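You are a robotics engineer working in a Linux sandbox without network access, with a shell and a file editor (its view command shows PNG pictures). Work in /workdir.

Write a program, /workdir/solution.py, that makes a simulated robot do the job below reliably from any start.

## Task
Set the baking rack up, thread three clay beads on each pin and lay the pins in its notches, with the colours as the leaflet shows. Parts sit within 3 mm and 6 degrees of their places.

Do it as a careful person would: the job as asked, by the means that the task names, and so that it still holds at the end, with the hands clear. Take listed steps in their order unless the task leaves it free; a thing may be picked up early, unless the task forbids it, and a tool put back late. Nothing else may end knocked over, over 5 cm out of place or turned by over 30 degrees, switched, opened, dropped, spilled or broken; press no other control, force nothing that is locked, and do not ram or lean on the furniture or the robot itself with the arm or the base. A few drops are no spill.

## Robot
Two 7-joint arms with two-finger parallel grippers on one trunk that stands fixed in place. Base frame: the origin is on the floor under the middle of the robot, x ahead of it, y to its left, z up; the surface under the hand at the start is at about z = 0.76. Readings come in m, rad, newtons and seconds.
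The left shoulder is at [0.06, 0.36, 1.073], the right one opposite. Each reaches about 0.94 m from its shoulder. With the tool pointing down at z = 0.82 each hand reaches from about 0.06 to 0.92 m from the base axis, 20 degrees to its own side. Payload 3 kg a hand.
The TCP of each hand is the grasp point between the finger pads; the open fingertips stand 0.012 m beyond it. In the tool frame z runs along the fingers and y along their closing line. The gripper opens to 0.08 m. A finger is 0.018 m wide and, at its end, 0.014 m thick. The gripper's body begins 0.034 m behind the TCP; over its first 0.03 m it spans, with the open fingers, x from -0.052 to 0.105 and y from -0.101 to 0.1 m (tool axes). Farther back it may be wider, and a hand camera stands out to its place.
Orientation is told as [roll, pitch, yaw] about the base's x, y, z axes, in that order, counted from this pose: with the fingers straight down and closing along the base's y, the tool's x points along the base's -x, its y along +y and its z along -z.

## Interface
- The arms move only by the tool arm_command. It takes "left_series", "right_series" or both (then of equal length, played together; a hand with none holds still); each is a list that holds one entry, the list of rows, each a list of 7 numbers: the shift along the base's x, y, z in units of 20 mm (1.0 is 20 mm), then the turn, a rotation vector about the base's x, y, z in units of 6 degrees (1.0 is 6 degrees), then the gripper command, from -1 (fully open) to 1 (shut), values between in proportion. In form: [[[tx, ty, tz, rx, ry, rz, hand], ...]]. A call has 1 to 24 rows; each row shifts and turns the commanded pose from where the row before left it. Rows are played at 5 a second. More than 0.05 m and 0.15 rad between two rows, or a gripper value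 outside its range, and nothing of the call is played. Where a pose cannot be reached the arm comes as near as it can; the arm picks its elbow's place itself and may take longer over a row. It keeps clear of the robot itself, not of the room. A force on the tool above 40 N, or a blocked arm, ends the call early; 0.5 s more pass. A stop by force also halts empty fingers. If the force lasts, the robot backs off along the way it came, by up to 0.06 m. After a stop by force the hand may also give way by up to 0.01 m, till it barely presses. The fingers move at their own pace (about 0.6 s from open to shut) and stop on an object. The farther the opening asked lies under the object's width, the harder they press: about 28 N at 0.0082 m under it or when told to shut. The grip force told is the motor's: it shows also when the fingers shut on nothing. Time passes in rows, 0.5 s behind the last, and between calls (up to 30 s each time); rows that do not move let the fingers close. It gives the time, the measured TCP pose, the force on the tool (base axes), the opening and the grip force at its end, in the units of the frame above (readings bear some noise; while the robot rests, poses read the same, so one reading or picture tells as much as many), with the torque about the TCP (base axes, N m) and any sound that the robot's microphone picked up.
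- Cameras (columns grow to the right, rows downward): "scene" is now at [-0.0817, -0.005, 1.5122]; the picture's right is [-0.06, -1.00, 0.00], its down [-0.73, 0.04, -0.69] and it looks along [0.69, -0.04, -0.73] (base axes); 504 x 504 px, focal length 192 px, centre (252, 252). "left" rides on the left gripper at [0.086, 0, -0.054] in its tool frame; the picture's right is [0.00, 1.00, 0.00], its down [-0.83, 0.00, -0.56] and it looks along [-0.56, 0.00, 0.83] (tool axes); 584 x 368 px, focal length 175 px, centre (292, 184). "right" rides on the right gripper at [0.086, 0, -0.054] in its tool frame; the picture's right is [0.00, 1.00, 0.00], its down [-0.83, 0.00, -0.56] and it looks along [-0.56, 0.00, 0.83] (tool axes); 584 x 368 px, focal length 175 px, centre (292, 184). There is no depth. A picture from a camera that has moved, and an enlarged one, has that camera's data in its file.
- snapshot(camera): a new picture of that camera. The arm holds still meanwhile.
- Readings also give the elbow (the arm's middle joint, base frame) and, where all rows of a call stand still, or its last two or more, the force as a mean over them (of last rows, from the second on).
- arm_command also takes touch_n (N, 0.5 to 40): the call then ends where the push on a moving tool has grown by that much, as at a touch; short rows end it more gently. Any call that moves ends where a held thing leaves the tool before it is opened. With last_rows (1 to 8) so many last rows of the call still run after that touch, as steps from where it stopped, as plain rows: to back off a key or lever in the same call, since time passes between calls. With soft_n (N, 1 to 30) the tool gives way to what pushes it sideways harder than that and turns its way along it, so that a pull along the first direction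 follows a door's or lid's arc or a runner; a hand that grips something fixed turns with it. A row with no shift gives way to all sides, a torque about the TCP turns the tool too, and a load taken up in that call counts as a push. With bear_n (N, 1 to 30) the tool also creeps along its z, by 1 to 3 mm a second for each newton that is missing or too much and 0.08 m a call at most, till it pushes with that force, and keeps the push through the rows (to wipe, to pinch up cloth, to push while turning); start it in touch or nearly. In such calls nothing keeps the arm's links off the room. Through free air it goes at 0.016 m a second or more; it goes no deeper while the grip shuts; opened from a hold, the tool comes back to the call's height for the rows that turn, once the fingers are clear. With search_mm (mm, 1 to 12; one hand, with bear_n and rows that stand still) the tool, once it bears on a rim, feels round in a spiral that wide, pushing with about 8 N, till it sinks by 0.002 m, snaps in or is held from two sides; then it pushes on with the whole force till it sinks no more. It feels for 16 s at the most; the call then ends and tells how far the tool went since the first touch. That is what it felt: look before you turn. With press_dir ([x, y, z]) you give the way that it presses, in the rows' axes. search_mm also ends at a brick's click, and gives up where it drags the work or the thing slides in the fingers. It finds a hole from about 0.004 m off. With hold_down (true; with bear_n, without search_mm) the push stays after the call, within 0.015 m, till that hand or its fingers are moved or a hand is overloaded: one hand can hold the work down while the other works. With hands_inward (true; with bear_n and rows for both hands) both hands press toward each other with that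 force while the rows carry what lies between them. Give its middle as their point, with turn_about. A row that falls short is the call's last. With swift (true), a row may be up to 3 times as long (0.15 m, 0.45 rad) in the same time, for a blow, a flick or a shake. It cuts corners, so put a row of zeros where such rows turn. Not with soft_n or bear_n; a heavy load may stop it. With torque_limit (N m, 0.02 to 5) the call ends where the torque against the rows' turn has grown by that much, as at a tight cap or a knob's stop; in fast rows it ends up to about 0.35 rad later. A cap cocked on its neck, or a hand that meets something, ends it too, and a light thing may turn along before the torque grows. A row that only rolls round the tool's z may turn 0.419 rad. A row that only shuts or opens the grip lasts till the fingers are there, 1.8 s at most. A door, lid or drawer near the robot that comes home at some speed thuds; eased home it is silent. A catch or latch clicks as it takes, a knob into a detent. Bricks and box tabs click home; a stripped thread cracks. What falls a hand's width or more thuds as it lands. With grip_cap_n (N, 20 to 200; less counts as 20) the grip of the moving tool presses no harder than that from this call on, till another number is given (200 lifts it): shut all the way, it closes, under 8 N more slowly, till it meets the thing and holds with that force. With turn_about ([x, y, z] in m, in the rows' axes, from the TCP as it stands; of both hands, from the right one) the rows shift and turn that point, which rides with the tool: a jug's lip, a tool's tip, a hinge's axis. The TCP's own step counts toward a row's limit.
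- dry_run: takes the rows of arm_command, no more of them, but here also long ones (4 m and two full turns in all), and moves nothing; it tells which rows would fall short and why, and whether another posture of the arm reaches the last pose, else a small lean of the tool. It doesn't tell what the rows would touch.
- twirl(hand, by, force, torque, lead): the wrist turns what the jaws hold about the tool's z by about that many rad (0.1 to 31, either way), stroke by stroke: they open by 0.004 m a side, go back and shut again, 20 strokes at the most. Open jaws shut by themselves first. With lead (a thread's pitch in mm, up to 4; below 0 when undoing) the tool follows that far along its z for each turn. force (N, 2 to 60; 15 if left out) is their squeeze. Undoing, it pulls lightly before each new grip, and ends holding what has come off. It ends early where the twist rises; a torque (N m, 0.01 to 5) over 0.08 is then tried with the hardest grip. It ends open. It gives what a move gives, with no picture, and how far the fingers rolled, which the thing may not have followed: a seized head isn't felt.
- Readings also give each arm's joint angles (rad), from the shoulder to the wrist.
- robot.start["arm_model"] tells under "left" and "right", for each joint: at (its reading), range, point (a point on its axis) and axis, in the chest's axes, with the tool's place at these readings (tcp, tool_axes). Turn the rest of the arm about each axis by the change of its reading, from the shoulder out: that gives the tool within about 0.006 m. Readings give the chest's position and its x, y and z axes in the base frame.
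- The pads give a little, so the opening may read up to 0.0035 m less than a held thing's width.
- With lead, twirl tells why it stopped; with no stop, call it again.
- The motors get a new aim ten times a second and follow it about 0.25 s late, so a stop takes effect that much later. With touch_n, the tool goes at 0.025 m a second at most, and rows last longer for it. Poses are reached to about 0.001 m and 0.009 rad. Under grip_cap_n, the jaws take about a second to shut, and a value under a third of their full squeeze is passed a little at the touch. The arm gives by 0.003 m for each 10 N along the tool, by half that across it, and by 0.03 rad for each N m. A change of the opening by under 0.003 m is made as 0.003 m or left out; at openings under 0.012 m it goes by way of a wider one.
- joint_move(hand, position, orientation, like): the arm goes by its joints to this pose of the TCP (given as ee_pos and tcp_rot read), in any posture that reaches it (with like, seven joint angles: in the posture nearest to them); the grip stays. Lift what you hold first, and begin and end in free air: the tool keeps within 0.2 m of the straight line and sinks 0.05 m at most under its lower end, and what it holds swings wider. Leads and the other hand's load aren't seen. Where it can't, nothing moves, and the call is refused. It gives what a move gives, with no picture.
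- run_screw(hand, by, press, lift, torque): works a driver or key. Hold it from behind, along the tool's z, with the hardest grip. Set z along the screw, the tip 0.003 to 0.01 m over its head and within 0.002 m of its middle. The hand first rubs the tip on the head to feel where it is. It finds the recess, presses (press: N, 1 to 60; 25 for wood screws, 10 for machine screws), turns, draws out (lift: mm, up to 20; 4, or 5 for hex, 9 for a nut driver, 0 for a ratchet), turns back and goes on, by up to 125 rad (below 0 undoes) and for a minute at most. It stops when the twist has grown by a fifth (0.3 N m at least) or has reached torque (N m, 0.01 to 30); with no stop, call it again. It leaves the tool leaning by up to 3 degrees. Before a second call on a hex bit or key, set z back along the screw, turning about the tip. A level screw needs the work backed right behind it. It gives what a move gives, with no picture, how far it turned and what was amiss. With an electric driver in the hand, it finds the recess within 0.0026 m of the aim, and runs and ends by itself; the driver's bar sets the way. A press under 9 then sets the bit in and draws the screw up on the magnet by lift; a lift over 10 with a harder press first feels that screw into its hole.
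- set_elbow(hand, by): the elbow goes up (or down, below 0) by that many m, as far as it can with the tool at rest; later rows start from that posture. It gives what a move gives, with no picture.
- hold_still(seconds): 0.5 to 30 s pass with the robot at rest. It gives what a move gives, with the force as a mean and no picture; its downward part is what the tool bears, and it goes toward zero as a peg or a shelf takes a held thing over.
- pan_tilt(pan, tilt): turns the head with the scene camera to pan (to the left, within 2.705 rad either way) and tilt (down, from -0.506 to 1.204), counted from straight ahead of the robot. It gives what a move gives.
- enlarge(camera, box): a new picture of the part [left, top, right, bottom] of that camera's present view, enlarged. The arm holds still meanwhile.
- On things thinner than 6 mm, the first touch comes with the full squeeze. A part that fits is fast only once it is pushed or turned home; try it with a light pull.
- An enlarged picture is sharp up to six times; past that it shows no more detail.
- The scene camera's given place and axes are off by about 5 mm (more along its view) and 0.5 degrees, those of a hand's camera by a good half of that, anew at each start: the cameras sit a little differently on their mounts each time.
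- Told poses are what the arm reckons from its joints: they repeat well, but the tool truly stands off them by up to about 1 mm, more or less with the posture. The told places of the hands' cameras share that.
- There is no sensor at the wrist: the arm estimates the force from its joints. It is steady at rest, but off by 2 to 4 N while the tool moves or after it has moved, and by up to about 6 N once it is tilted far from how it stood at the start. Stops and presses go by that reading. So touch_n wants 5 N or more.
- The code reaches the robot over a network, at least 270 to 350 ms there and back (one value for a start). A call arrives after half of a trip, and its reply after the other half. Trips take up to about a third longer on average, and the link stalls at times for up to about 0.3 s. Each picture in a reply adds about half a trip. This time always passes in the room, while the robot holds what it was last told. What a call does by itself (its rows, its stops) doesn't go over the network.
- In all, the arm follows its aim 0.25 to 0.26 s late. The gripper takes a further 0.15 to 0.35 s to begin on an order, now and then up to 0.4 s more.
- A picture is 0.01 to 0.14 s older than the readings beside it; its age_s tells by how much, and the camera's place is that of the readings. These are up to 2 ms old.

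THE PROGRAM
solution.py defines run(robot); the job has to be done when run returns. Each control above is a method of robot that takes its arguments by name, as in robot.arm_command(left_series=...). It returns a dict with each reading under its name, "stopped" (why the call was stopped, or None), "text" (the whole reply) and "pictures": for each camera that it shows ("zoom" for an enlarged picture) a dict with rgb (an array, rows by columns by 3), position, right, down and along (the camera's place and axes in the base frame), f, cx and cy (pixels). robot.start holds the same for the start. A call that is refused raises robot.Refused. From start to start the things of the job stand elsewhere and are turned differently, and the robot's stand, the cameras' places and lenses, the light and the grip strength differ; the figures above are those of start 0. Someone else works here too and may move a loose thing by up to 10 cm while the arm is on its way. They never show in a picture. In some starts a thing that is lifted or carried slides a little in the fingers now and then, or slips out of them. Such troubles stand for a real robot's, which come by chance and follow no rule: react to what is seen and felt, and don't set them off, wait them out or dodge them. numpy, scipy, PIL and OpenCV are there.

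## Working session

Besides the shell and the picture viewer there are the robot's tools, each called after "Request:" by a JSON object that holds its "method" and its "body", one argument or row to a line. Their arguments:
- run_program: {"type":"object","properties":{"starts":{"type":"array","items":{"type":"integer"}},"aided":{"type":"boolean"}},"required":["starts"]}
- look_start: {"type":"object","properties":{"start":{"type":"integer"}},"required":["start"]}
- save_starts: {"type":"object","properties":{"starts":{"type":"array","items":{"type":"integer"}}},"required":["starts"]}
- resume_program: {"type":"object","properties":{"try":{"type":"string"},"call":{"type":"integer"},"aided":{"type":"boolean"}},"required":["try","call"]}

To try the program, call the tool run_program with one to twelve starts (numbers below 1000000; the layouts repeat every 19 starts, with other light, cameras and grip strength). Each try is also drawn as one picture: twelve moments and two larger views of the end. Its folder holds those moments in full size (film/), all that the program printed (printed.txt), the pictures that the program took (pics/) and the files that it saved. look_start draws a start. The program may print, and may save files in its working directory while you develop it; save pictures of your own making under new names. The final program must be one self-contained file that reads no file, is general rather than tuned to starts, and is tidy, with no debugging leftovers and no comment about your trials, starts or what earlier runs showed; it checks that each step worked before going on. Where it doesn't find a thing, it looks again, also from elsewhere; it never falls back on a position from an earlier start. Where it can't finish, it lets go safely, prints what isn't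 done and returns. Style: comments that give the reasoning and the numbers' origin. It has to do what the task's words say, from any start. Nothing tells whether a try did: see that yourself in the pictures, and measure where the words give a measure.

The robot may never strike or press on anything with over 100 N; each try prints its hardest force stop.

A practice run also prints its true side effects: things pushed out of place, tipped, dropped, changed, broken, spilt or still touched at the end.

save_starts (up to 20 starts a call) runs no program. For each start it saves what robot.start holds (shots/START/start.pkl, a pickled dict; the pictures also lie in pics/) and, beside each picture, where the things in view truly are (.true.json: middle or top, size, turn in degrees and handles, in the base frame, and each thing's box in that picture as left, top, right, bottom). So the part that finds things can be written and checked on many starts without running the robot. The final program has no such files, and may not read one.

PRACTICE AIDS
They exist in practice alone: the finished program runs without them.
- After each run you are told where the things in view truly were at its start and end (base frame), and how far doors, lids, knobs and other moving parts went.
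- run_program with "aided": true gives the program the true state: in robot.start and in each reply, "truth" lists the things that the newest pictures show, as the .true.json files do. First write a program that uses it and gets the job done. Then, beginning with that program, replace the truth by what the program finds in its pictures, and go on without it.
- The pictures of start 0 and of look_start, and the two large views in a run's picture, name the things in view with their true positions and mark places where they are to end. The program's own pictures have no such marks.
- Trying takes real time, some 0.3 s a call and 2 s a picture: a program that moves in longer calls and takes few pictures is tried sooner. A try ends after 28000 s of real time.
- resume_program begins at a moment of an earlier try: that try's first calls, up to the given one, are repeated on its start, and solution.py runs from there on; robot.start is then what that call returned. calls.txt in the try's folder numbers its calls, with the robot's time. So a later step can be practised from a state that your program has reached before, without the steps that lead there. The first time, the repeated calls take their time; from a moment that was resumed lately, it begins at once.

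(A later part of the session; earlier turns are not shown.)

```bash
cd /workdir && cat src/f_see.py
```

```text
# ---------------------------------------------------------------------------
# Finding the parts
# ---------------------------------------------------------------------------

def find_board(view):
    """Where the board lies, to about 3 cm, or None.

    The desk as seen from above is matched against a plan of the board, in
    brightness and in warmth of colour: a dark mat, a bright base, wooden holders.
    """
    cell, corner = 7 * MM, vec(-0.2, -1.1, DESK_HEIGHT - DESK)
    image = np.log(flatten(view, corner + UP * MAT, vec(cell, 0, 0), vec(0, cell, 0), (315, 220)) + 10)
    if np.isnan(image).all():
        return None
    image = np.where(np.isnan(image), np.nanmean(image, (0, 1)), image) @ np.float32([[1, 4], [1, 0], [1, -4]]) / 3
    rows, columns = np.mgrid[-55:56, -55:56] * cell
    best, found = 0.45, None    # other things in a room reach about 0.4
    for yaw in np.arange(-180, 180, 4) * DEG:
        local = Frame(np.zeros(3), yaw).local(np.dstack([columns, rows, 0 * rows])) + vec(0, BOARD[1], 0)
        plan = np.tile(np.float32([0, 1]), rows.shape + (1,))
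        plan[within(BOARD, local)] = 0, 0
        plan[within(BASE, local)] = 0.7, 0
        plan[within(PIN_BLOCK, local) | within(SIDE_HOLDER, local)] = 0.4, 0.8
        inside = within(BOARD, local, 20 * MM)
        plan = (plan - plan[inside].mean(0)) * inside[..., None]
        match = sum(cv2.filter2D(image[..., k], -1, plan[..., k]) for k in range(2)) / np.linalg.norm(plan)
        sums, squares = (cv2.filter2D(image ** k, -1, np.float32(inside)) for k in (1, 2))
        match /= np.sqrt(np.maximum((squares - sums ** 2 / inside.sum()).sum(2), 0) + 0.01 * inside.sum())
        if match.max() > best:
            row, column = np.unravel_index(match.argmax(), match.shape)
            middle = Frame(corner + vec(column, row, 0) * cell, yaw)
            best, found = match.max(), Frame(middle.at(0, -BOARD[1], 0), yaw)
    return found


def fit_frame(view, channel, guess, shapes, reaches):
    """Fit a level frame by outlines in it, each with the sign of its edge.

    Returns the frame and, for each outline, the share of its points in view that were met.
    """
    def model(x):
        frame = guess.nudged(x)
        return [view.edges(channel, frame.at(points), outward @ frame.R.T, sign, along @ frame.R.T)
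                for (points, outward, along), sign in shapes]

    x, met = fit_edges(model, reaches[0] * vec(1, 1, 0.3, 3), reaches, 0.15)
    frame = guess.nudged(x)
    shown = [view.shows(frame.at(points)).sum() for (points, _, _), _ in shapes]
    return frame, np.array([m.sum() / max(n, len(m) / 3) for m, n in zip(met, shown)])


def around(frame, reach, spacing):
    """Frames on a grid round one, out to a reach."""
    steps = np.arange(-round(reach / spacing), round(reach / spacing) + 1) * spacing
    return [Frame(frame.at(u, v, 0), frame.yaw) for u in steps for v in steps]


def fit_board(view, guess, doubt):
    """The board's frame from its wooden parts against the mat, or None."""
    def block(box):
        points, outward, along = outline(rectangle(*box), 6 * MM)
        # Where the camera sees the block's flank, the wood ends down on the mat.
        points[((guess.local(view.position) - points) * outward).sum(1) > 0, 2] = MAT
        return (points, outward, along), -1

    warmth = view.colours @ np.float32([1, 0, -1])
    shapes = [block(PIN_BLOCK), block(SIDE_HOLDER),
              (outline(rectangle(*BOARD[:3], *BOARD[3:] - BOARD_RIM), 8 * MM, 0.02), 1)]
    fits = [fit_frame(view, warmth, start, shapes, vec(12, 12, 8, 6, 6) * MM) for start in around(guess, doubt, 15 * MM)]
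    frame, met = max(fits, key=lambda fit: fit[1].sum())
    dbg('   board fit', met.round(2))
    return frame if met.min() > 0.25 and met.mean() > 0.6 else None


def fit_base(view, guess, doubt=0.0):
    """The frame of the rack's base, up to 4 mm or about doubt from the guess; or None."""
    rim = outline(rectangle(*BASE), 5 * MM)
    ends, flanks = rim[:, rim[1, :, 1] != 0], rim[:, rim[1, :, 0] != 0]
    slots = np.concatenate([outline(rectangle(u, 0, 0, *SLOT_HALF), 6 * MM, 0.15) for u in SLOTS], 1)
    channel = np.log(view.brightness + 0.1)
    # The slots look alike and would catch a rough guess wrongly, so the rim goes first.
    starts = [guess] + [fit_frame(view, channel, start, [(rim, -1)], vec(20, 20, 12, 7, 4) * MM)[0]
                        for start in around(guess, doubt, 25 * MM) if doubt]
    # The base is bare metal, which may mirror the dark hand: close up, edges of either sign count.
    fits = [fit_frame(view, channel, start, [(ends, 0), (flanks, 0), (slots, 0)], vec(4, 3, 2, 1, 1) * MM)
            for start in starts]
    frame, met = max(fits, key=lambda fit: fit[1].sum())
    dbg('   base fit', met.round(2))
    return frame if met[:2].min() > 0.2 and met.mean() > 0.4 else None


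def read_leaflet(view, board):
    """The leaflet's frame and the colours of its beads (far to near, left to right), or None."""
    # The view from above is the only level grid of coloured discs on the card.
    cell, shape = 1 * MM, (170, 260)
    column, row = board.R[:, 0] * cell, board.R @ LEAFLET_SLOPE * cell
    corner = board.at(LEAFLET_HOME) - shape[1] / 2 * column - shape[0] / 2 * row
    coloured = blur(np.float32(hue_distance(flatten(view, corner, column, row, shape), np.ones(3)) > 9 * DEG), 2.5)
    grid = np.array([(u, v, 0) for v in NOTCHES for u in BEAD_PLACES])

    def shifted(offsets):
        return np.array([ndimage.shift(coloured, -offset[1::-1] * LEAFLET_SCALE / cell, order=0) for offset in offsets])

    # One bead is white, so the palest disc does not count.
    match = np.sort(shifted(grid), 0)[1:].mean(0) - 3 * shifted((grid[:6] + grid[3:]) / 2).mean(0)
    j, i = np.unravel_index(blur(match, 2).argmax(), shape)
    guess = Frame(view.on_plane(view.project(corner + i * column + j * row), board.at(LEAFLET_HOME)), board.yaw)

    drawing = LEAFLET_SCALE * np.array([vec(1, 0, 0), LEAFLET_SLOPE, vec(0, 0, 0)])
    points, outward, along = outline(rectangle(*BASE), 8 * MM) @ drawing
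    channel = view.brightness

    def model(x):
        frame = guess.nudged(x)
        return [view.edges(channel, frame.at(points), outward @ frame.R.T, 1, along @ frame.R.T)]

    x, (met,) = fit_edges(model, [5 * MM, 5 * MM, 1 * MM, 4 * DEG], vec(5, 4, 3, 2, 1.5) * MM)
    if match[j, i] < 0.4 or met.mean() < 0.6:
        return None
    frame = guess.nudged(x)
    # Each disc is read left and right of its band.
    spots = vec([-6, -3, 0], [-6, 3, 0], [-4, 0, 0], [4, 0, 0], [6, -3, 0], [6, 3, 0]) * MM
    seen = sample(blur(view.rgb, 1), view.project(frame.at((grid[:, None] + spots) @ drawing)))
    colours = np.median(seen, 1)
    scatter = np.median([hue_distance(disc, colour) for disc, colour in zip(seen, colours)], 1)
    dbg('   leaflet', (scatter / DEG).round(1))
    return (frame, colours.reshape(3, 3, 3)) if (scatter < 3 * DEG).all() else None


def hue_distance(image, colour):
    """The angle between colours, which light and shade hardly change."""
    return np.arccos(np.clip(unit(image + 1e-3) @ unit(colour), -1, 1))


def is_pale(colour):
    return hue_distance(np.ones(3), colour) < 8 * DEG


def spot_bead(view, colour, middle, half, normal=UP, allowed=None):
    """The most bead-like spot of a colour in a square: its score (1 at best) and place."""
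    cell = 1.5 * MM
    n = int(half / cell) + 14
    grid = np.mgrid[-n:n + 1, -n:n + 1].transpose(1, 2, 0) * cell
    places = middle + grid @ across(normal)
    image = sample(view.rgb, view.project(places))
    # A bead and its drawing differ by up to 4 degrees, two beads by 8 and more.
    like = np.exp(-(hue_distance(image, colour) / (7 * DEG)) ** 2)
    if is_pale(colour):
        # White has the mat's hue and differs from it only in brightness.
        light = np.nan_to_num(image.mean(2), nan=view.rgb.mean())
        around = cv2.medianBlur(np.uint8(np.clip(light, 1, 255)), 37)
        like *= np.clip((light / around - 1.1) / 0.4, 0, 1)
    distance = np.hypot(*np.mgrid[-12:13, -12:13]) * cell / BEAD_RADIUS
    disc, ring = distance < 1, (distance > 1.25) & (distance < 1.65)
    score = cv2.filter2D(np.float32(np.nan_to_num(like)), -1, np.float32(disc / disc.sum() - 1.5 * ring / ring.sum()))
    usable = view.shows(places, 6) & (np.abs(grid).max(2) <= half)
    score[~(usable if allowed is None else usable & allowed(places))] = -1
    best = np.unravel_index(blur(score, 1).argmax(), score.shape)
    return float(score[best]), places[best]


def across(axis):
    """Two unit directions at right angles to an axis, as rows."""
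    first = unit(np.cross(axis, UP if abs(axis[2]) < 0.7 else vec(1, 0, 0)))
    return np.array([first, np.cross(axis, first)])


def silhouette(view, channel, centre, axis, profile, angles):
    """The outline of a convex body of revolution, whose profile lists (height, radius).

    Angles count round the line of sight from the side to which the axis points.
    """
    sight = centre - view.position
    lean = profile[:, 1].max() / np.linalg.norm(sight)
    sight = unit(sight)
    first = unit(axis - (axis @ sight) * sight + 1e-9)
    outward = np.cos(angles)[:, None] * first + np.sin(angles)[:, None] * np.cross(sight, first)
    # The outline is where a plane through the camera touches the body.
    normal = unit(outward - lean * sight)
    height = normal @ axis
    radial = normal - height[:, None] * axis
    touch = profile[(np.c_[height, np.linalg.norm(radial, axis=1)] @ profile.T).argmax(1)]
    points = centre + touch[:, :1] * axis + touch[:, 1:] * unit(radial)
    return view.edges(channel, points, outward, 0, np.cross(normal, points - view.position))


def shaft(view, channel, start, end):
    """The two outlines of a stretch of pin."""
    side = np.repeat([1, -1], 12)[:, None] * unit(np.cross(end - start, start - view.position))
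    points = np.tile(np.linspace(start, end, 12), (2, 1)) + PIN_RADIUS * side
    return view.edges(channel, points, side, 0, np.tile(end - start, (24, 1)))


def band(view, channel, centre, axis):
    """The two borders of the near part of the stripe round a bead's waist."""
    toward = view.position - centre
    front = unit(toward - (toward @ axis) * axis + 1e-9)
    angles = np.tile(np.linspace(-65, 65, 14) * DEG, 2)[:, None]
    radial = np.cos(angles) * front + np.sin(angles) * np.cross(axis, front)
    side = np.repeat([1, -1], 14)[:, None] * axis
    return view.edges(channel, centre + BEAD_RADIUS * radial + BAND_HALF * side, side, -1, np.cross(axis, radial))


def band_channel(colours, colour):
    """Highest on a bead's band: white on a coloured bead, black on a white one."""
    return colours.min(2) * (-1 if is_pale(colour) else 1)


def has_colour(view, centre, colour, others):
    """Whether the bead at a place is nearer to this colour than to any of the others."""
    spots = sheet(centre, *(6.5 * MM * across(unit(centre - view.position))), 1.5 * MM).reshape(-1, 3)
    seen = np.nanmedian(sample(view.rgb, view.project(spots)), 0)
    return bool(hue_distance(seen, colour) <= min(hue_distance(others.reshape(-1, 3), seen).min() + 1 * DEG, 12 * DEG))


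def fit_bead(view, colour, guesses, doubt, sway=10 * DEG):
    """A bead's centre and axis near one of the guesses (centre, axis), or None.

    doubt holds as rows how far and in which directions the centre may be off.
    """
    colours = view.colours
    channel = band_channel(colours, colour)
    fits = []
    for centre, axis in guesses:
        def placed(x):
            return centre + x[:3] @ doubt, unit(axis + x[3:] @ across(axis))

        def model(x):
            return [silhouette(view, colours, *placed(x), BEAD_PROFILE, np.arange(5, 360, 10) * DEG),
                    band(view, channel, *placed(x))]

        # From a guess that is a millimetre off, the outline may settle on the band instead.
        starts = [np.r_[shift, 0, 0] for shift in np.r_[np.zeros((1, 3)), np.eye(3), -np.eye(3)]
                  if not 0 < np.linalg.norm(shift @ doubt) < 1 * MM]
        x, met = best_fit(model, [1, 1, 1, sway, sway], vec(2.5, 1.5, 1, 0.7, 0.5) * MM, starts)
        fits.append((met.sum(), met.min(), placed(x)))
    total, least, found = max(fits, key=lambda fit: fit[0])
    dbg('   bead fit', np.array([f[0] for f in fits]).round(1), round(least, 2))
    return found if total > 1.0 and least > 0.3 else None


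def fit_standing_pin(views, foot, bare):
    """The tip of a pin that stands in the block with its top bare for some length, or None."""
    channels = [view.colours for view in views]

    def model(x):
        tip = foot + PIN_LENGTH * UP + x[:3]
        axis = unit(tip - foot - vec(*x[3:], 0))
        return [edges for view, channel in zip(views, channels) for edges in (
            shaft(view, channel, tip - 3 * MM * axis, tip - bare * axis),
            silhouette(view, channel, tip, axis, TIP_PROFILE, np.linspace(-70, 70, 12) * DEG))]

    # The pin leans by up to 2 degrees in its hole, which moves the tip by 4 mm.
    starts = [vec(x, y, 0, 0, 0) * MM for x in (-4, 0, 4) for y in (-4, 0, 4)]
    x, met = best_fit(model, vec(5, 5, 0.8, 2, 2) * MM, vec(2.5, 1.5, 0.8, 0.5) * MM, starts, 0.2)
    dbg('   pin fit', (x / MM).round(1), met.round(2))
    return foot + PIN_LENGTH * UP + x[:3] if np.sort(met[::2])[-2] > 0.6 and met[1::2].max() > 0.4 else None


# A side: its middle, and its own axes (across, along and up) as columns.
Plate = namedtuple("Plate", "centre R")


def plate_edges(plate, camera):
    """Points, outward normals and directions, in its own axes, of the edges that a side shows."""
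    camera = (camera - plate.centre) @ plate.R
    face = vec(np.sign(camera[0]) * SIDE_HALF[0], 0, 0)
    parts = []
    for a, b in zip(SIDE_OUTLINE, SIDE_OUTLINE[1:]):
        a, b = np.r_[0, a], np.r_[0, b]
        points = a + np.linspace(0.2, 0.8, 2 + int(np.linalg.norm(b - a) / (5 * MM)))[:, None] * (b - a)
        along = unit(b - a)
        outward = np.cross(along, vec(1, 0, 0))
        # Where the camera sees onto the narrow face, its far edge shows as well.
        for offset in (face, -face) if unit(camera - a) @ outward > 0.4 else (face,):
            parts.append(np.stack(np.broadcast_arrays(points + offset, outward, along)))
    return np.concatenate(parts, 1)


def fit_side(view, guesses, doubt):
    """A side near one of the guesses, or None; doubt is for its shifts and turns in its own axes."""
    colours = view.colours
    fits = []
    for guess in guesses:
        points, outward, along = plate_edges(guess, view.position)

        def placed(x):
            return Plate(guess.centre + guess.R @ x[:3], guess.R @ turn(x[3:]))

        def model(x):
            centre, R = placed(x)
            return [view.edges(colours, centre + points @ R.T, outward @ R.T, 0, along @ R.T)]

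        x, (met,) = fit_edges(model, doubt, vec(3, 2, 1.2, 0.7, 0.5) * MM, 0.2)
        fits.append((met.mean(), placed(x)))
    share, plate = max(fits, key=lambda fit: fit[0])
    dbg('   side fit', np.array([f[0] for f in fits]).round(2))
    return plate if share > 0.55 else None


# A pin with its beads: its middle, its direction toward the tip, and where the beads sit along it.
Skewer = namedtuple("Skewer", "middle axis beads")
STACKED = COLLAR_TOP - PIN_LENGTH / 2 + BEAD_LENGTH * vec(0.5, 1.5, 2.5)


def fit_skewer(view, colours, guesses, doubt):
    """A pin with beads of these colours near one of the guesses, or None.

    doubt is for the pin's shift along itself, across and up, for its turn
    across and up, and for the beads' shift along the pin.
    """
    image = view.colours
    channels = [band_channel(image, colour) for colour in colours]
    flanks = np.r_[np.arange(55, 130, 10), np.arange(235, 310, 10)] * DEG
    ends = np.linspace(-60, 60, 8) * DEG
    fits = []
    for guess in guesses:
        def placed(x):
            middle = guess.middle + x[:3] @ np.r_[[guess.axis], across(guess.axis)]
            return Skewer(middle, unit(guess.axis + x[3:5] @ across(guess.axis)), guess.beads + x[5] + x[6:])

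        def model(x):
            middle, axis, beads = placed(x)
            foot, tip = middle + PIN_LENGTH / 2 * np.outer([-1, 1], axis)
            centres = middle + beads[:, None] * axis - BEAD_SAG * UP
            return ([band(view, channel, centre, axis) for channel, centre in zip(channels, centres)]
                    + [silhouette(view, image, centre, axis, BEAD_PROFILE, flanks) for centre in centres]
                    + [shaft(view, image, foot + 3 * MM * axis, foot + 20 * MM * axis),
                       shaft(view, image, tip - 3 * MM * axis, tip - 28 * MM * axis),
                       silhouette(view, image, foot, -axis, TIP_PROFILE, ends),
                       silhouette(view, image, tip, axis, TIP_PROFILE, ends),
                       silhouette(view, image, foot + COLLAR_TOP * axis, axis, COLLAR_PROFILE, ends + np.pi)])

        spread = np.r_[doubt, np.full(len(colours), doubt[5] / 2)]
        x, met = best_fit(model, spread, vec(4, 2.5, 1.5, 0.8, 0.5) * MM, [None], 0.25)
        fits.append((met, placed(x), x))
    met, found, x = max(fits, key=lambda fit: fit[0].sum())
    dbg('   skewer fit', np.array([f[0].sum() for f in fits]).round(1), (x / MM).round(1), met.round(1))
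    return found if met[:len(colours)].min() > 0.4 and met.mean() > 0.55 else None
```

```bash
cd /workdir && cat src/g_job.py
```

```text
# ---------------------------------------------------------------------------
# Getting about and looking
# ---------------------------------------------------------------------------

PIN_NAMES = "far", "middle", "near"


def best(options, least=0.0):
    """The first of the (rating, choice) pairs that leaves ample room, else the best one above least."""
    top, found = least, None
    for rating, choice in options:
        if rating is not None and rating > top * 1.03:
            top, found = rating, choice
            if top > 1.8:
                break
    return found


def both(first, second):
    return None if first is None or second is None else min(first, second)


def holding(held, target, yaw, tilt):
    """The pose that brings a point, given in tool axes, to a target."""
    return Pose(target - Pose(target, yaw, tilt).R @ held, yaw, tilt)


def cubes(points, half):
    return np.reshape(points, (-1, 3, 1)) + vec(-half, half)


def plate_points(plate, spacing):
    half = SIDE_HALF - SIDE_HALF[0]
    return sheet(plate.centre, half[1] * plate.R[:, 1], half[2] * plate.R[:, 2], spacing).reshape(-1, 3)


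def side_balls(plate):
    return balls(plate_points(plate, 6 * MM), SIDE_HALF[0])


def skewer_balls(skewer):
    def along(places):
        return skewer.middle + np.reshape(places, (-1, 1)) * skewer.axis

    return np.r_[balls(along(np.linspace(-1, 1, 25) * (PIN_LENGTH / 2 - PIN_RADIUS)), PIN_RADIUS),
                 balls(along(skewer.beads), BEAD_RADIUS)]


class Bead:
    """A bead that the leaflet asks for, and where it was last seen loose."""

    def __init__(self, pin, place, colour):
        self.name = f"bead {place + 1} of the {PIN_NAMES[pin]} pin"
        self.pin, self.place, self.colour = pin, place, colour
        self.centre = None
        self.lifted = self.threaded = False


class Bench:
    """The two arms at the board: finds the kit, keeps track of it and moves among it."""

    def __init__(self, robot):
        self.robot = robot
        readings = dict(robot.start)
        self.arms = [Arm(robot, name, readings) for name in ("left", "right")]
        self.eyes = {arm: Eye(arm) for arm in self.arms}
        self.active = self.heading_for = self.load = self.room = self.leaflet = None
        self.sides, self.pins, self.beads = {}, {}, []

    @property
    def board(self):
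        return self.room.board

    @property
    def base(self):
        return self.room.base

    def park(self, arm):
        pose = arm.kinematics.parked
        if np.linalg.norm(arm.p - pose.p) > 20 * MM:
            arm.move(*(self.room.route(arm, pose) if self.room else [arm.pose.at_height(pose.p[2]), pose]))
            arm.untwist()

    def travel(self, arm, pose):
        if arm is not self.active:
            self.park(self.arms[arm is self.arms[0]])
            self.active = arm
        if self.load is None and arm.twisted:
            self.park(arm)
        self.heading_for = arm, pose
        arm.move(*self.room.route(arm, pose, self.load))

    def by_preference(self):
        return sorted(self.arms, key=lambda arm: arm is not self.active)

    @staticmethod
    def yaws(arm, point, step, through):
        """The yaws worth trying at a point, those that need least turning first."""
        return sorted(arm.kinematics.yaws(point, step, through), key=lambda yaw: abs(yaw - arm.pose.yaw))

    def look(self, points, radius=0.0):
        return self.eyes[self.active].look(points, radius)

    def view(self, target, distance, slants=(0, 20, 38), facing=None, step=30 * DEG, unlike=()):
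        """Bring a camera to look at a target, with its line of sight slanted by so many degrees.

        It faces in the given direction or some steps off it, and at 45 degrees
        or more to the directions listed in unlike.  A hand that holds
        something does the looking itself.
        """
        def options():
            for slant, arm in itertools.product(slants, self.by_preference()[:1 if self.load is not None else 2]):
                for yaw in self.yaws(arm, target, step, self.board.yaw if facing is None else facing):
                    if all(abs(wrap(yaw - other, np.pi)) > 44 * DEG for other in unlike):
                        pose = holding(CAMERA_MOUNT + distance * CLEAR_SIGHT, target, yaw, (18 - slant) * DEG)
                        yield self.room.rate(arm, pose, FULL_OPENING, (), self.load, AMPLE_GAP + 2 * MM), (arm, pose)

        for _ in range(4):
            choice = best(options())
            if choice is None:
                break
            try:
                return self.travel(*choice)
            except NoRoute:
                self.room.mishaps.append(choice)
        raise Trouble("no hand can look there")

    def calibrate(self):
        for arm, eye in self.eyes.items():
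            # The dark pads may stand against something dark: turning changes the background.
            for attempt in range(5):
                if eye.calibrate():
                    break
                arm.move(Pose(arm.p + 10 * MM * UP, arm.pose.yaw + 0.5 * (attempt + 1) * (-1) ** attempt, 0.0))
            else:
                raise Trouble(f"the {arm.name} camera does not see its fingers")

    def scene_views(self):
        yield View.of(self.robot.start["pictures"]["scene"])
        for arm in self.arms:
            self.park(arm)
        for pan in 0.0, 0.6, -0.6:
            self.robot.pan_tilt(pan=pan, tilt=0.8)
            yield View.of(self.robot.snapshot(camera="scene")["pictures"]["scene"])

    def find_kit(self):
        for scene in self.scene_views():
            rough = find_board(scene)
            if rough is None:
                continue
            self.furnish(rough)
            # From afar the board's place is good to 3 cm; a closer look makes it good to a millimetre.
            for distance, doubt in (0.3, 30 * MM), (0.25, 15 * MM):
                part = rectangle(-0.21, BOARD[1], MAT, 0.1, BOARD[4] + 10 * MM)
                self.view(self.board.at(part.mean(0)), distance)
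                board = fit_board(self.look(self.board.at(part), doubt), self.board, doubt)
                if board is None:
                    break
                self.furnish(board)
            else:
                return
        raise Trouble("the board is not to be seen")

    def see_base(self, doubt=0.0):
        """Look for the base from where the hand is.  Returns whether it was found."""
        base = fit_base(self.look(self.base.at(rectangle(*BASE)), 12 * MM + doubt), self.base, doubt)
        if base:
            dbg('  base', (self.board.local(base.origin) / MM).round(1), round((base.yaw - self.board.yaw) / DEG, 1))
            self.room.base = base
        return base is not None

    def find_base(self):
        """The base is loose, so it is looked up whenever something is to go on it."""
        for slants in (0, 20, 38), (20, 0, 38), (38, 20):
            self.view(self.base.origin, 0.2, slants)
            if self.see_base(doubt=25 * MM):
                return
            self.view(self.base.origin, 0.3, slants)
            self.see_base(doubt=0.125)
        raise Trouble("the rack's base is not to be found")

    def hover(self, base, pose, rise):
        """Bring a held part over a pose that was planned with the base at some place.

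        Returns that pose for where the base is seen from there.
        """
        def carried():
            return Pose(self.base.at(base.local(pose.p)), pose.yaw + wrap(self.base.yaw - base.yaw), pose.tilt)

        self.travel(self.active, carried().moved(rise * UP))
        if not self.see_base():
            # From here much of the base is hidden; whether it has been moved shows only from above.
            self.find_base()
            self.travel(self.active, carried().moved(rise * UP))
            self.see_base()
        return carried()

    def furnish(self, board):
        """Enter the kit as it is laid out."""
        self.room = Room(board)
        self.enter_leaflet(Frame(board.at(LEAFLET_HOME), board.yaw), 70 * MM)
        for side, home in enumerate(SIDE_HOMES):
            self.enter_side(side, Plate(board.at(home), board.R))
        for pin, foot in enumerate(PIN_FEET):
            self.enter_pin(pin, Skewer(board.at(foot) + PIN_LENGTH / 2 * UP, UP, STACKED[:0]))

    def enter_leaflet(self, frame, doubt):
        card = sheet(LEAFLET_MIDDLE, vec(LEAFLET_HALF[0] + doubt, 0, 0), LEAFLET_HALF[1] * LEAFLET_SLOPE, 12 * MM)
        self.room.things["leaflet"] = balls(frame.at(card), 3 * MM + doubt / 4)

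    def enter_side(self, side, plate):
        self.sides[side] = plate
        self.room.things["side", side] = side_balls(plate)

    def enter_pin(self, pin, skewer):
        self.pins[pin] = skewer
        self.room.things["pin", pin] = skewer_balls(skewer)

    def enter_bead(self, bead, centre):
        bead.centre = centre
        self.room.things[bead] = balls([] if centre is None else centre, BEAD_RADIUS + 1 * MM)

    def read_colours(self):
        home = self.board.at(LEAFLET_HOME)
        reach = sheet(home, 0.14 * self.board.R[:, 0], 0.075 * self.board.R @ LEAFLET_SLOPE, 1)
        for distance, slants in (0.26, (53, 40, 65)), (0.32, (40, 30)), (0.22, (65, 53)):
            self.view(home, distance, slants, self.board.yaw + np.pi / 2, 2 * np.pi)
            found = read_leaflet(self.look(reach), self.board)
            if found:
                self.leaflet, self.colours = found
                self.enter_leaflet(self.leaflet, 0.0)
                self.beads = [Bead(pin, place, self.colours[pin, place]) for pin in range(3) for place in range(3)]
                return
        raise Trouble("the leaflet cannot be read")

    def may_lie(self, view, bead, places, ruled_out):
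        """Where a spot of the bead's colour can be the bead, and not its drawing or a glint."""
        normal = self.leaflet.R @ np.cross(vec(1, 0, 0), LEAFLET_SLOPE)
        sight = places - view.position
        share = ((self.leaflet.origin - view.position) @ normal) / (sight @ normal)
        on_card = self.leaflet.local(view.position + share[..., None] * sight) - LEAFLET_MIDDLE
        drawn = ((share > 0) & (share < 1) & (np.abs(on_card[..., 0]) < LEAFLET_HALF[0])
                 & (np.abs(on_card @ LEAFLET_SLOPE) < LEAFLET_HALF[1]))
        allowed = ~drawn
        if is_pale(bead.colour):
            allowed &= ~within(BASE, self.base.local(places)) & ~within(SIDE_HOLDER, self.board.local(places))
        for place in ruled_out:
            allowed &= np.linalg.norm(places - place, axis=-1) > 15 * MM
        return allowed

    def spot_beads(self, middle, half, beads, ruled_out=(), slants=(0, 20, 38)):
        """Look at a square of the desk; yields each bead's best score and place in it."""
        middle = vec(*middle[:2], self.board.origin[2] + MAT + 7 * MM)
        self.view(middle, 0.1 + 1.3 * half, slants)
        view = self.look(Frame(middle, self.board.yaw).at(rectangle(0, 0, 0, half, half)), BEAD_RADIUS)
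        for bead in beads:
            yield spot_bead(view, bead.colour, middle, 1.3 * half, UP,
                            lambda places: self.may_lie(view, bead, places, ruled_out))

    def patches(self):
        """Squares that cover the board and a hand's width round it."""
        return [self.board.at(u, v, 0) for u, v in
                ((0.29, 0.055), (0.29, -0.165), (0.045, -0.165), (0.045, 0.055), (-0.2, 0.055), (-0.2, -0.165))]

    def survey(self):
        """Note roughly where each bead lies."""
        sightings = [list(self.spot_beads(patch, 0.135, self.beads)) for patch in self.patches()]
        for bead, seen in zip(self.beads, zip(*sightings)):
            score, place = max(seen, key=lambda sighting: sighting[0])
            self.enter_bead(bead, place if score > 0.2 else None)

    def measure_bead(self, bead, near, half):
        """The bead's centre and axis from where the active hand is, or None."""
        view = self.look(near, half + BEAD_RADIUS)
        score, place = spot_bead(view, bead.colour, near, half, unit(near - view.position))
        if score < 0.1:
            return None
        place = view.on_plane(view.project(place), UP * (self.room.floor(place, 0.0) + BEAD_LENGTH / 2))
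        guesses = [(place, axis) for axis in [UP] + [level(yaw) for yaw in np.arange(0, 180, 30) * DEG]]
        found = fit_bead(view, bead.colour, guesses, np.diag([2, 2, 0.8]) * MM)
        if found is None or not has_colour(view, found[0], bead.colour, self.colours):
            return None
        centre, axis = found
        self.enter_bead(bead, centre)
        return centre, UP if abs(axis[2]) > 0.7 else level(heading(axis))

    def sightings(self, bead, ruled_out):
        """Places where the bead may be: where it was, then round there, then anywhere."""
        squares = [(patch, 0.135, slants) for slants in ((0, 20, 38), (30, 15)) for patch in self.patches()]
        if bead.centre is not None:
            squares.insert(0, (bead.centre, 0.12, (0, 20, 38)))
            yield bead.centre
        for middle, half, slants in squares:
            for _ in range(3):
                (score, place), = self.spot_beads(middle, half, [bead], ruled_out, slants)
                if score < 0.2:
                    break
                yield place

    def find_bead(self, bead):
        """The centre and axis of a loose bead, from a close look."""
        ruled_out = []
        for place in self.sightings(bead, ruled_out):
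            # Something may stand in the way of one look.
            for unlike in 0, 1:
                self.view(place, 0.17, (30, 15, 42), unlike=[self.active.pose.yaw] * unlike)
                found = self.measure_bead(bead, place, 20 * MM)
                if found:
                    return found
            if place is not bead.centre:
                ruled_out.append(place)
        self.enter_bead(bead, None)
        raise Trouble(f"{bead.name} is not to be found")
```

```bash
cd /workdir && sed -n 1,270p src/h_job.py
```

```text
# ---------------------------------------------------------------------------
# The job
# ---------------------------------------------------------------------------

# How a hand takes a bead: the arm, its pose, its opening, and the tilt at which the bead's hole is upright.
Grasp = namedtuple("Grasp", "arm pose opening upright")


class Job(Bench):
    """Each step looks first, returns True if it sees its work done, and else works on it."""

    def __init__(self, robot):
        super().__init__(robot)
        self.opened_to = None       # set while the fingers are round a part
        self.put_back = None        # how to return the part that the hand has lifted
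        self.mounted, self.lifted, self.laid = set(), set(), set()

    def take(self, arm, pose, least, most):
        """Come down round a part with open fingers, and grip it."""
        self.opened_to = arm.opening
        arm.settle(pose.at_height(arm.p[2]))
        if arm.feel(pose, step=4 * MM, touch=8):
            if arm.p[2] - pose.p[2] > 2 * MM:
                raise Trouble("the fingers met something on their way down")
            pose = pose.at_height(arm.p[2] + 1 * MM)
        arm.settle(pose)
        if not least < arm.grip(0.0) < most:
            raise Trouble(f"the fingers closed to {arm.width / MM:.1f} mm")

    def lift(self, name, points, radius, rise, put_back):
        """Draw a part straight up, slowly, since it may have to leave a slot or hole."""
        arm = self.active
        self.room.things.pop(name, None)
        self.load, self.put_back = cubes((points - arm.p) @ arm.R, radius), put_back
        arm.move(arm.pose.moved(rise * UP), step=5 * MM)

    def let_go(self, opening=None):
        arm = self.active
        arm.grip(opening or self.opened_to)
        self.load = self.opened_to = None
        arm.move(arm.pose.moved(40 * MM * UP), step=15 * MM)

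    def clear_hand(self):
        """After a step broke off: put back what the hand still holds, and come up."""
        if self.load is not None and self.active.holds:
            self.put_back()
        if self.opened_to:
            self.let_go()

    def note(self, trouble):
        print(f"Trying again: {trouble}.")
        dbg('TROUBLE', trouble, self.active.readings['time_s'], self.board.local(self.active.p).round(3))
        self.room.mishaps.append(self.heading_for)

    def deliver(self, action):
        """Try to put the held part in its place, three times if the hand still holds it."""
        for attempt in range(3):
            try:
                return action(attempt)
            except Trouble as trouble:
                if attempt == 2 or not self.active.holds:
                    raise
                self.note(trouble)
                self.active.move(self.active.pose.moved(20 * MM * UP), step=5 * MM)

    # --- Sides -------------------------------------------------------------

    def find_side(self, side):
        """A side that stands in any of the slots, perhaps with one end on the rim."""
        slots = np.r_[self.board.at(SIDE_HOMES), self.base.at(SIDE_SEATS)]
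        slots = [slot for slot in slots if abs(self.board.R[:, 0] @ (slot - self.sides[1 - side].centre)) > 20 * MM]
        slots.sort(key=lambda slot: np.linalg.norm(slot - self.sides[side].centre))
        R = self.base.R
        for slot, slants in itertools.product(slots, [(45, 35), (55, 25)]):
            # Its face shows the notches, which tell its place far better than its top does.
            self.view(slot + 12 * MM * UP, 0.16, slants, self.base.yaw, np.pi)
            view = self.look(plate_points(Plate(slot + 8 * MM * UP, R), 1), 12 * MM)
            # An end that is up on the rim raises the middle by half the slot's depth.
            guesses = [Plate(slot, R)] + [
                Plate(slot + v * R[:, 1] + SLOT_DEPTH / 2 * UP, R @ turn(vec(np.sign(v) * 5 * DEG, 0, 0)))
                for v in vec(2, 7, 12, 17, -2, -7, -12, -17) * MM]
            plate = fit_side(view, guesses, vec(1 * MM, 3 * MM, 2 * MM, 2 * DEG, 1.5 * DEG, 0.5 * DEG))
            if plate:
                dbg('  side', side, 'at', (R.T @ (plate.centre - slot) / MM).round(1), (turn_between(np.eye(3), R.T @ plate.R) / DEG).round(1))
                self.enter_side(side, plate)
                return plate
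        raise Trouble("a side of the rack is not to be found")

    def plan_side(self, side, plate):
        """The arm, and its poses for taking a side and for seating it."""
        opening = 16 * MM
        seat = self.base.at(SIDE_SEATS[side])
        name, near = ("side", side), [("side", 0), ("side", 1)]

        def options():
            # The hand is wider than the way to the pins, so it has to pass between two of them.
            for tilt, along, arm in itertools.product(vec(0, -7, 7, -15, 15, -25, 25) * DEG,
                                                      vec(7.5, 0, -7.5, 20, -20, 32, -32, 52, -52) * MM,
                                                      self.by_preference()):
                grip = vec(0, along, 6 * MM)
                for yaw in self.yaws(arm, seat, np.pi, self.base.yaw + np.pi / 2):
                    forward = plate.R[:, 1] * np.sign(plate.R[:, 1] @ level(yaw))
                    take = Pose(plate.centre + plate.R @ grip, yaw, tilt - np.arcsin(forward[2]))
                    put = Pose(seat + self.base.R @ grip, yaw, tilt)
                    # Next to the other side there is never much room, so that does not count in the rating.
                    if min(self.room.gap([pose], opening, [name]) for pose in (take, put)) > 1.5 * MM:
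                        rating = both(*(self.room.rate(arm, pose, opening, near) for pose in (take, put)))
                        # The farther from its middle a side is held, the more a slight turn moves its far end.
                        yield rating and rating * (1 - 3 * abs(along)), (arm, take, put)

        choice = best(options())
        if choice is None:
            raise Trouble("no hand can carry a side to its slot")
        choice[0].opening = opening
        return choice

    def mount_side(self, side):
        """Stand a side in its slot in the base."""
        self.find_base()
        plate = self.find_side(side)
        base, seat = self.base, self.base.at(SIDE_SEATS[side])
        if np.linalg.norm(plate.centre - seat) < TOLERANCE and abs(plate.R[2, 1]) < 1.5 * DEG:
            self.mounted.add(side)
            return True
        arm, take, put = self.plan_side(side, plate)
        dbg('side', side, arm.name, round(put.tilt / DEG), (self.base.local(put.p) / MM).round())
        self.travel(arm, take.moved(40 * MM * UP))
        self.take(arm, take, 2.5 * MM, 7 * MM)
        put = put.moved(put.R @ (take.R.T @ (arm.p - take.p) * vec(1, 0, 1)))
        take = take._replace(p=arm.p)

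        def put_back():
            self.travel(arm, take.moved(45 * MM * UP))
            self.insert_side(take)

        def seat_it(attempt):
            # If it has slid along in the fingers, the slot lies a little aside.
            aside = (0, 5, -5)[attempt] * MM * base.R[:, 1]
            self.insert_side(self.hover(base, put.moved(aside), 55 * MM))

        self.lift(("side", side), plate_points(plate, 20 * MM), 5 * MM, 35 * MM, put_back)
        self.deliver(seat_it)
        self.enter_side(side, Plate(self.base.at(SIDE_SEATS[side]), self.base.R))
        self.let_go()

    def insert_side(self, put):
        """Feel a held side into a slot, which is only 1.5 mm wider."""
        arm = self.active
        # Setting it down beside the slot levels it, and tells how far it hangs below the fingers.
        beside = put.moved(8 * MM * put.R[:, 1])
        arm.move(beside.at_height(arm.p[2]), beside.moved(30 * MM * UP), step=10 * MM)
        if not arm.feel(beside.moved(-3 * MM * UP), touch=8):
            raise Trouble("the side does not come down beside its slot")
        rim = arm.p[2]
        arm.move(beside.at_height(rim + 5 * MM), step=5 * MM)
        arm.settle(put.at_height(rim + 5 * MM))
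        arm.feel(put.at_height(rim - SLOT_DEPTH - 1 * MM), touch=8)
        dbg('  insert rim', round((rim - put.p[2]) / MM, 1), (self.base.R.T @ (arm.p - put.p) / MM).round(1), arm.force)
        # Circling would drag the base along once the side is in, so that is only for a side left on the rim.
        if arm.p[2] > rim - 2 * MM:
            arm.search()
            dbg('  searched', (self.base.R.T @ (arm.p - put.p) / MM).round(1), arm.force)
        if arm.p[2] > rim - 3.5 * MM:
            raise Trouble("the side does not go into its slot")

    # --- Beads -------------------------------------------------------------

    def grasps(self, bead, centre, axis, any_way=False):
        """Rated ways to take a loose bead; any_way gives up on being able to thread it from the grasp."""
        lying = axis[2] < 0.5 and not any_way
        # A lying bead is taken with the tool leaning along its hole, and then turned by a right angle.
        tilts = [(35, -55), (25, -65), (-15, 75)] if lying else [(t, t) for t in (0, -15, 15, 28)]
        for (tilt, upright), arm in itertools.product(np.array(tilts) * DEG, self.by_preference()):
            # The lowest corner of a fingertip stays 2 mm off the floor.
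            height = self.room.floor(centre, 0.0) + 14 * MM * np.cos(tilt) + 9 * MM * abs(np.sin(tilt))
            yaws = self.yaws(arm, centre, np.pi, heading(axis)) if lying else self.yaws(arm, centre, 15 * DEG, self.board.yaw)
            for (opening, ahead), yaw in itertools.product(vec([40, 0], [30, 0], [30, 4], [30, -4]) * MM, yaws):
                pose = Pose(centre + ahead * level(yaw), yaw, tilt).at_height(height)
                yield self.room.rate(arm, pose, opening, [bead]), Grasp(arm, pose, opening, upright)

    def tip(self, pin):
        return self.pins[pin].middle + PIN_LENGTH / 2 * self.pins[pin].axis

    def measure_pin(self, pin):
        """Find how a pin leans in its hole.  Each look tells its place across the view, so it takes two."""
        foot, beads = self.board.at(PIN_FEET[pin]), self.pins[pin].beads
        top = foot + PIN_LENGTH * UP
        bare = min(PIN_LENGTH - COLLAR_TOP - len(beads) * BEAD_LENGTH - 12 * MM, 45 * MM)
        views, yaws = [], []
        for _ in range(4):
            self.view(top - bare / 2 * UP, 0.13, (45, 35, 55), step=15 * DEG, unlike=yaws[-2:])
            yaws.append(self.active.pose.yaw)
            views.append(self.look([top, top - bare * UP], 12 * MM))
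            tip = fit_standing_pin(views, foot, bare) if len(views) > 1 else None
            if tip is not None:
                axis = unit(tip - foot)
                self.enter_pin(pin, Skewer(tip - PIN_LENGTH / 2 * axis, axis, beads))
                return
        raise Trouble(f"the {PIN_NAMES[pin]} pin is not to be seen in the block")

    def threadings(self, arm, pin, held, tilt):
        """Rated poses in which a held bead is well down on a pin."""
        target = self.tip(pin) - 7 * MM * UP
        for yaw in self.yaws(arm, target, 15 * DEG, self.board.yaw):
            pose = holding(held, target, yaw, tilt)
            yield self.room.rate(arm, pose, 34 * MM, [("pin", pin)], least=4 * MM), pose

    def plan_bead(self, bead, centre, axis):
        """The best grasp from which the same hand can thread the bead, or None."""
        onward = {}

        def options():
            for rating, grasp in self.grasps(bead, centre, axis):
                key = grasp.arm, grasp.upright
                if rating is not None and key not in onward:
                    held = grasp.pose.R.T @ (centre - grasp.pose.p)
                    pose = best(self.threadings(grasp.arm, bead.pin, held, grasp.upright))
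                    onward[key] = pose and self.room.rate(grasp.arm, pose, 34 * MM, [("pin", bead.pin)])
                yield both(rating, onward.get(key)), grasp

        return best(options())

    def pick_bead(self, bead, grasp, centre, axis):
        """Take a bead.  Returns its centre and axis in tool axes."""
        arm, pose = grasp.arm, grasp.pose
        arm.opening = grasp.opening
        self.travel(arm, pose.moved(45 * MM * UP))
        found = self.measure_bead(bead, centre, 8 * MM)
        if found is None or abs(found[1] @ axis) < np.cos(15 * DEG):
            raise Trouble(f"{bead.name} is no longer as it was")
        swing = 0.0 if axis[2] > 0.5 else wrap(heading(found[1]) - heading(axis), np.pi)
        self.take(arm, Pose(pose.p + (found[0] - centre) * vec(1, 1, 0), pose.yaw + swing, pose.tilt), 17 * MM, 26 * MM)
        held = (arm.R.T @ (found[0] - arm.p)) * vec(1, 0, 1), arm.R.T @ found[1]
        place = arm.pose

        def put_back():
            self.travel(arm, place.moved(25 * MM * UP))
            arm.feel(place)

        self.lift(bead, found[0], BEAD_RADIUS, 25 * MM, put_back)
        return held

    def bead_in_hand(self, bead, centre, axis):
        """Measure a held bead anew, since it may have slid or turned; all in tool axes."""
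        arm = self.active
        view = self.look(arm.p + arm.R @ centre, 20 * MM)
        guesses = [(arm.p + arm.R @ (centre + vec(x, 0, z) * MM), arm.R @ turn(vec(0, swing * DEG, 0)) @ axis)
                   for swing in (0, 30, -30) for x in (0, 5, -5) for z in (0, 5, -5)]
        found = fit_bead(view, bead.colour, guesses, np.diag([2, 0.6, 2]) * MM @ arm.R.T)
        if found is None:
            raise Trouble(f"{bead.name} is not to be seen between the fingers")
        dbg('  in hand', ((arm.R.T @ (found[0] - arm.p) - centre) / MM).round(1), ((arm.R.T @ found[1] - axis) / DEG).round(1))
        return arm.R.T @ (found[0] - arm.p), arm.R.T @ found[1]

    def thread(self, bead):
        """Put a bead on its pin, which stands in the block."""
        if bead.lifted and self.is_threaded(bead):
            return True
        bead.lifted = False
        centre, axis = self.find_bead(bead)
        grasp = self.plan_bead(bead, centre, axis)
        if grasp is None:
            return self.shift_bead(bead, centre, axis)
        arm, pin = grasp.arm, bead.pin
        dbg(bead.name, arm.name, 'tilt', round(grasp.pose.tilt / DEG), 'open', grasp.opening)
        held, axis = self.pick_bead(bead, grasp, centre, axis)
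        bead.lifted = True
```

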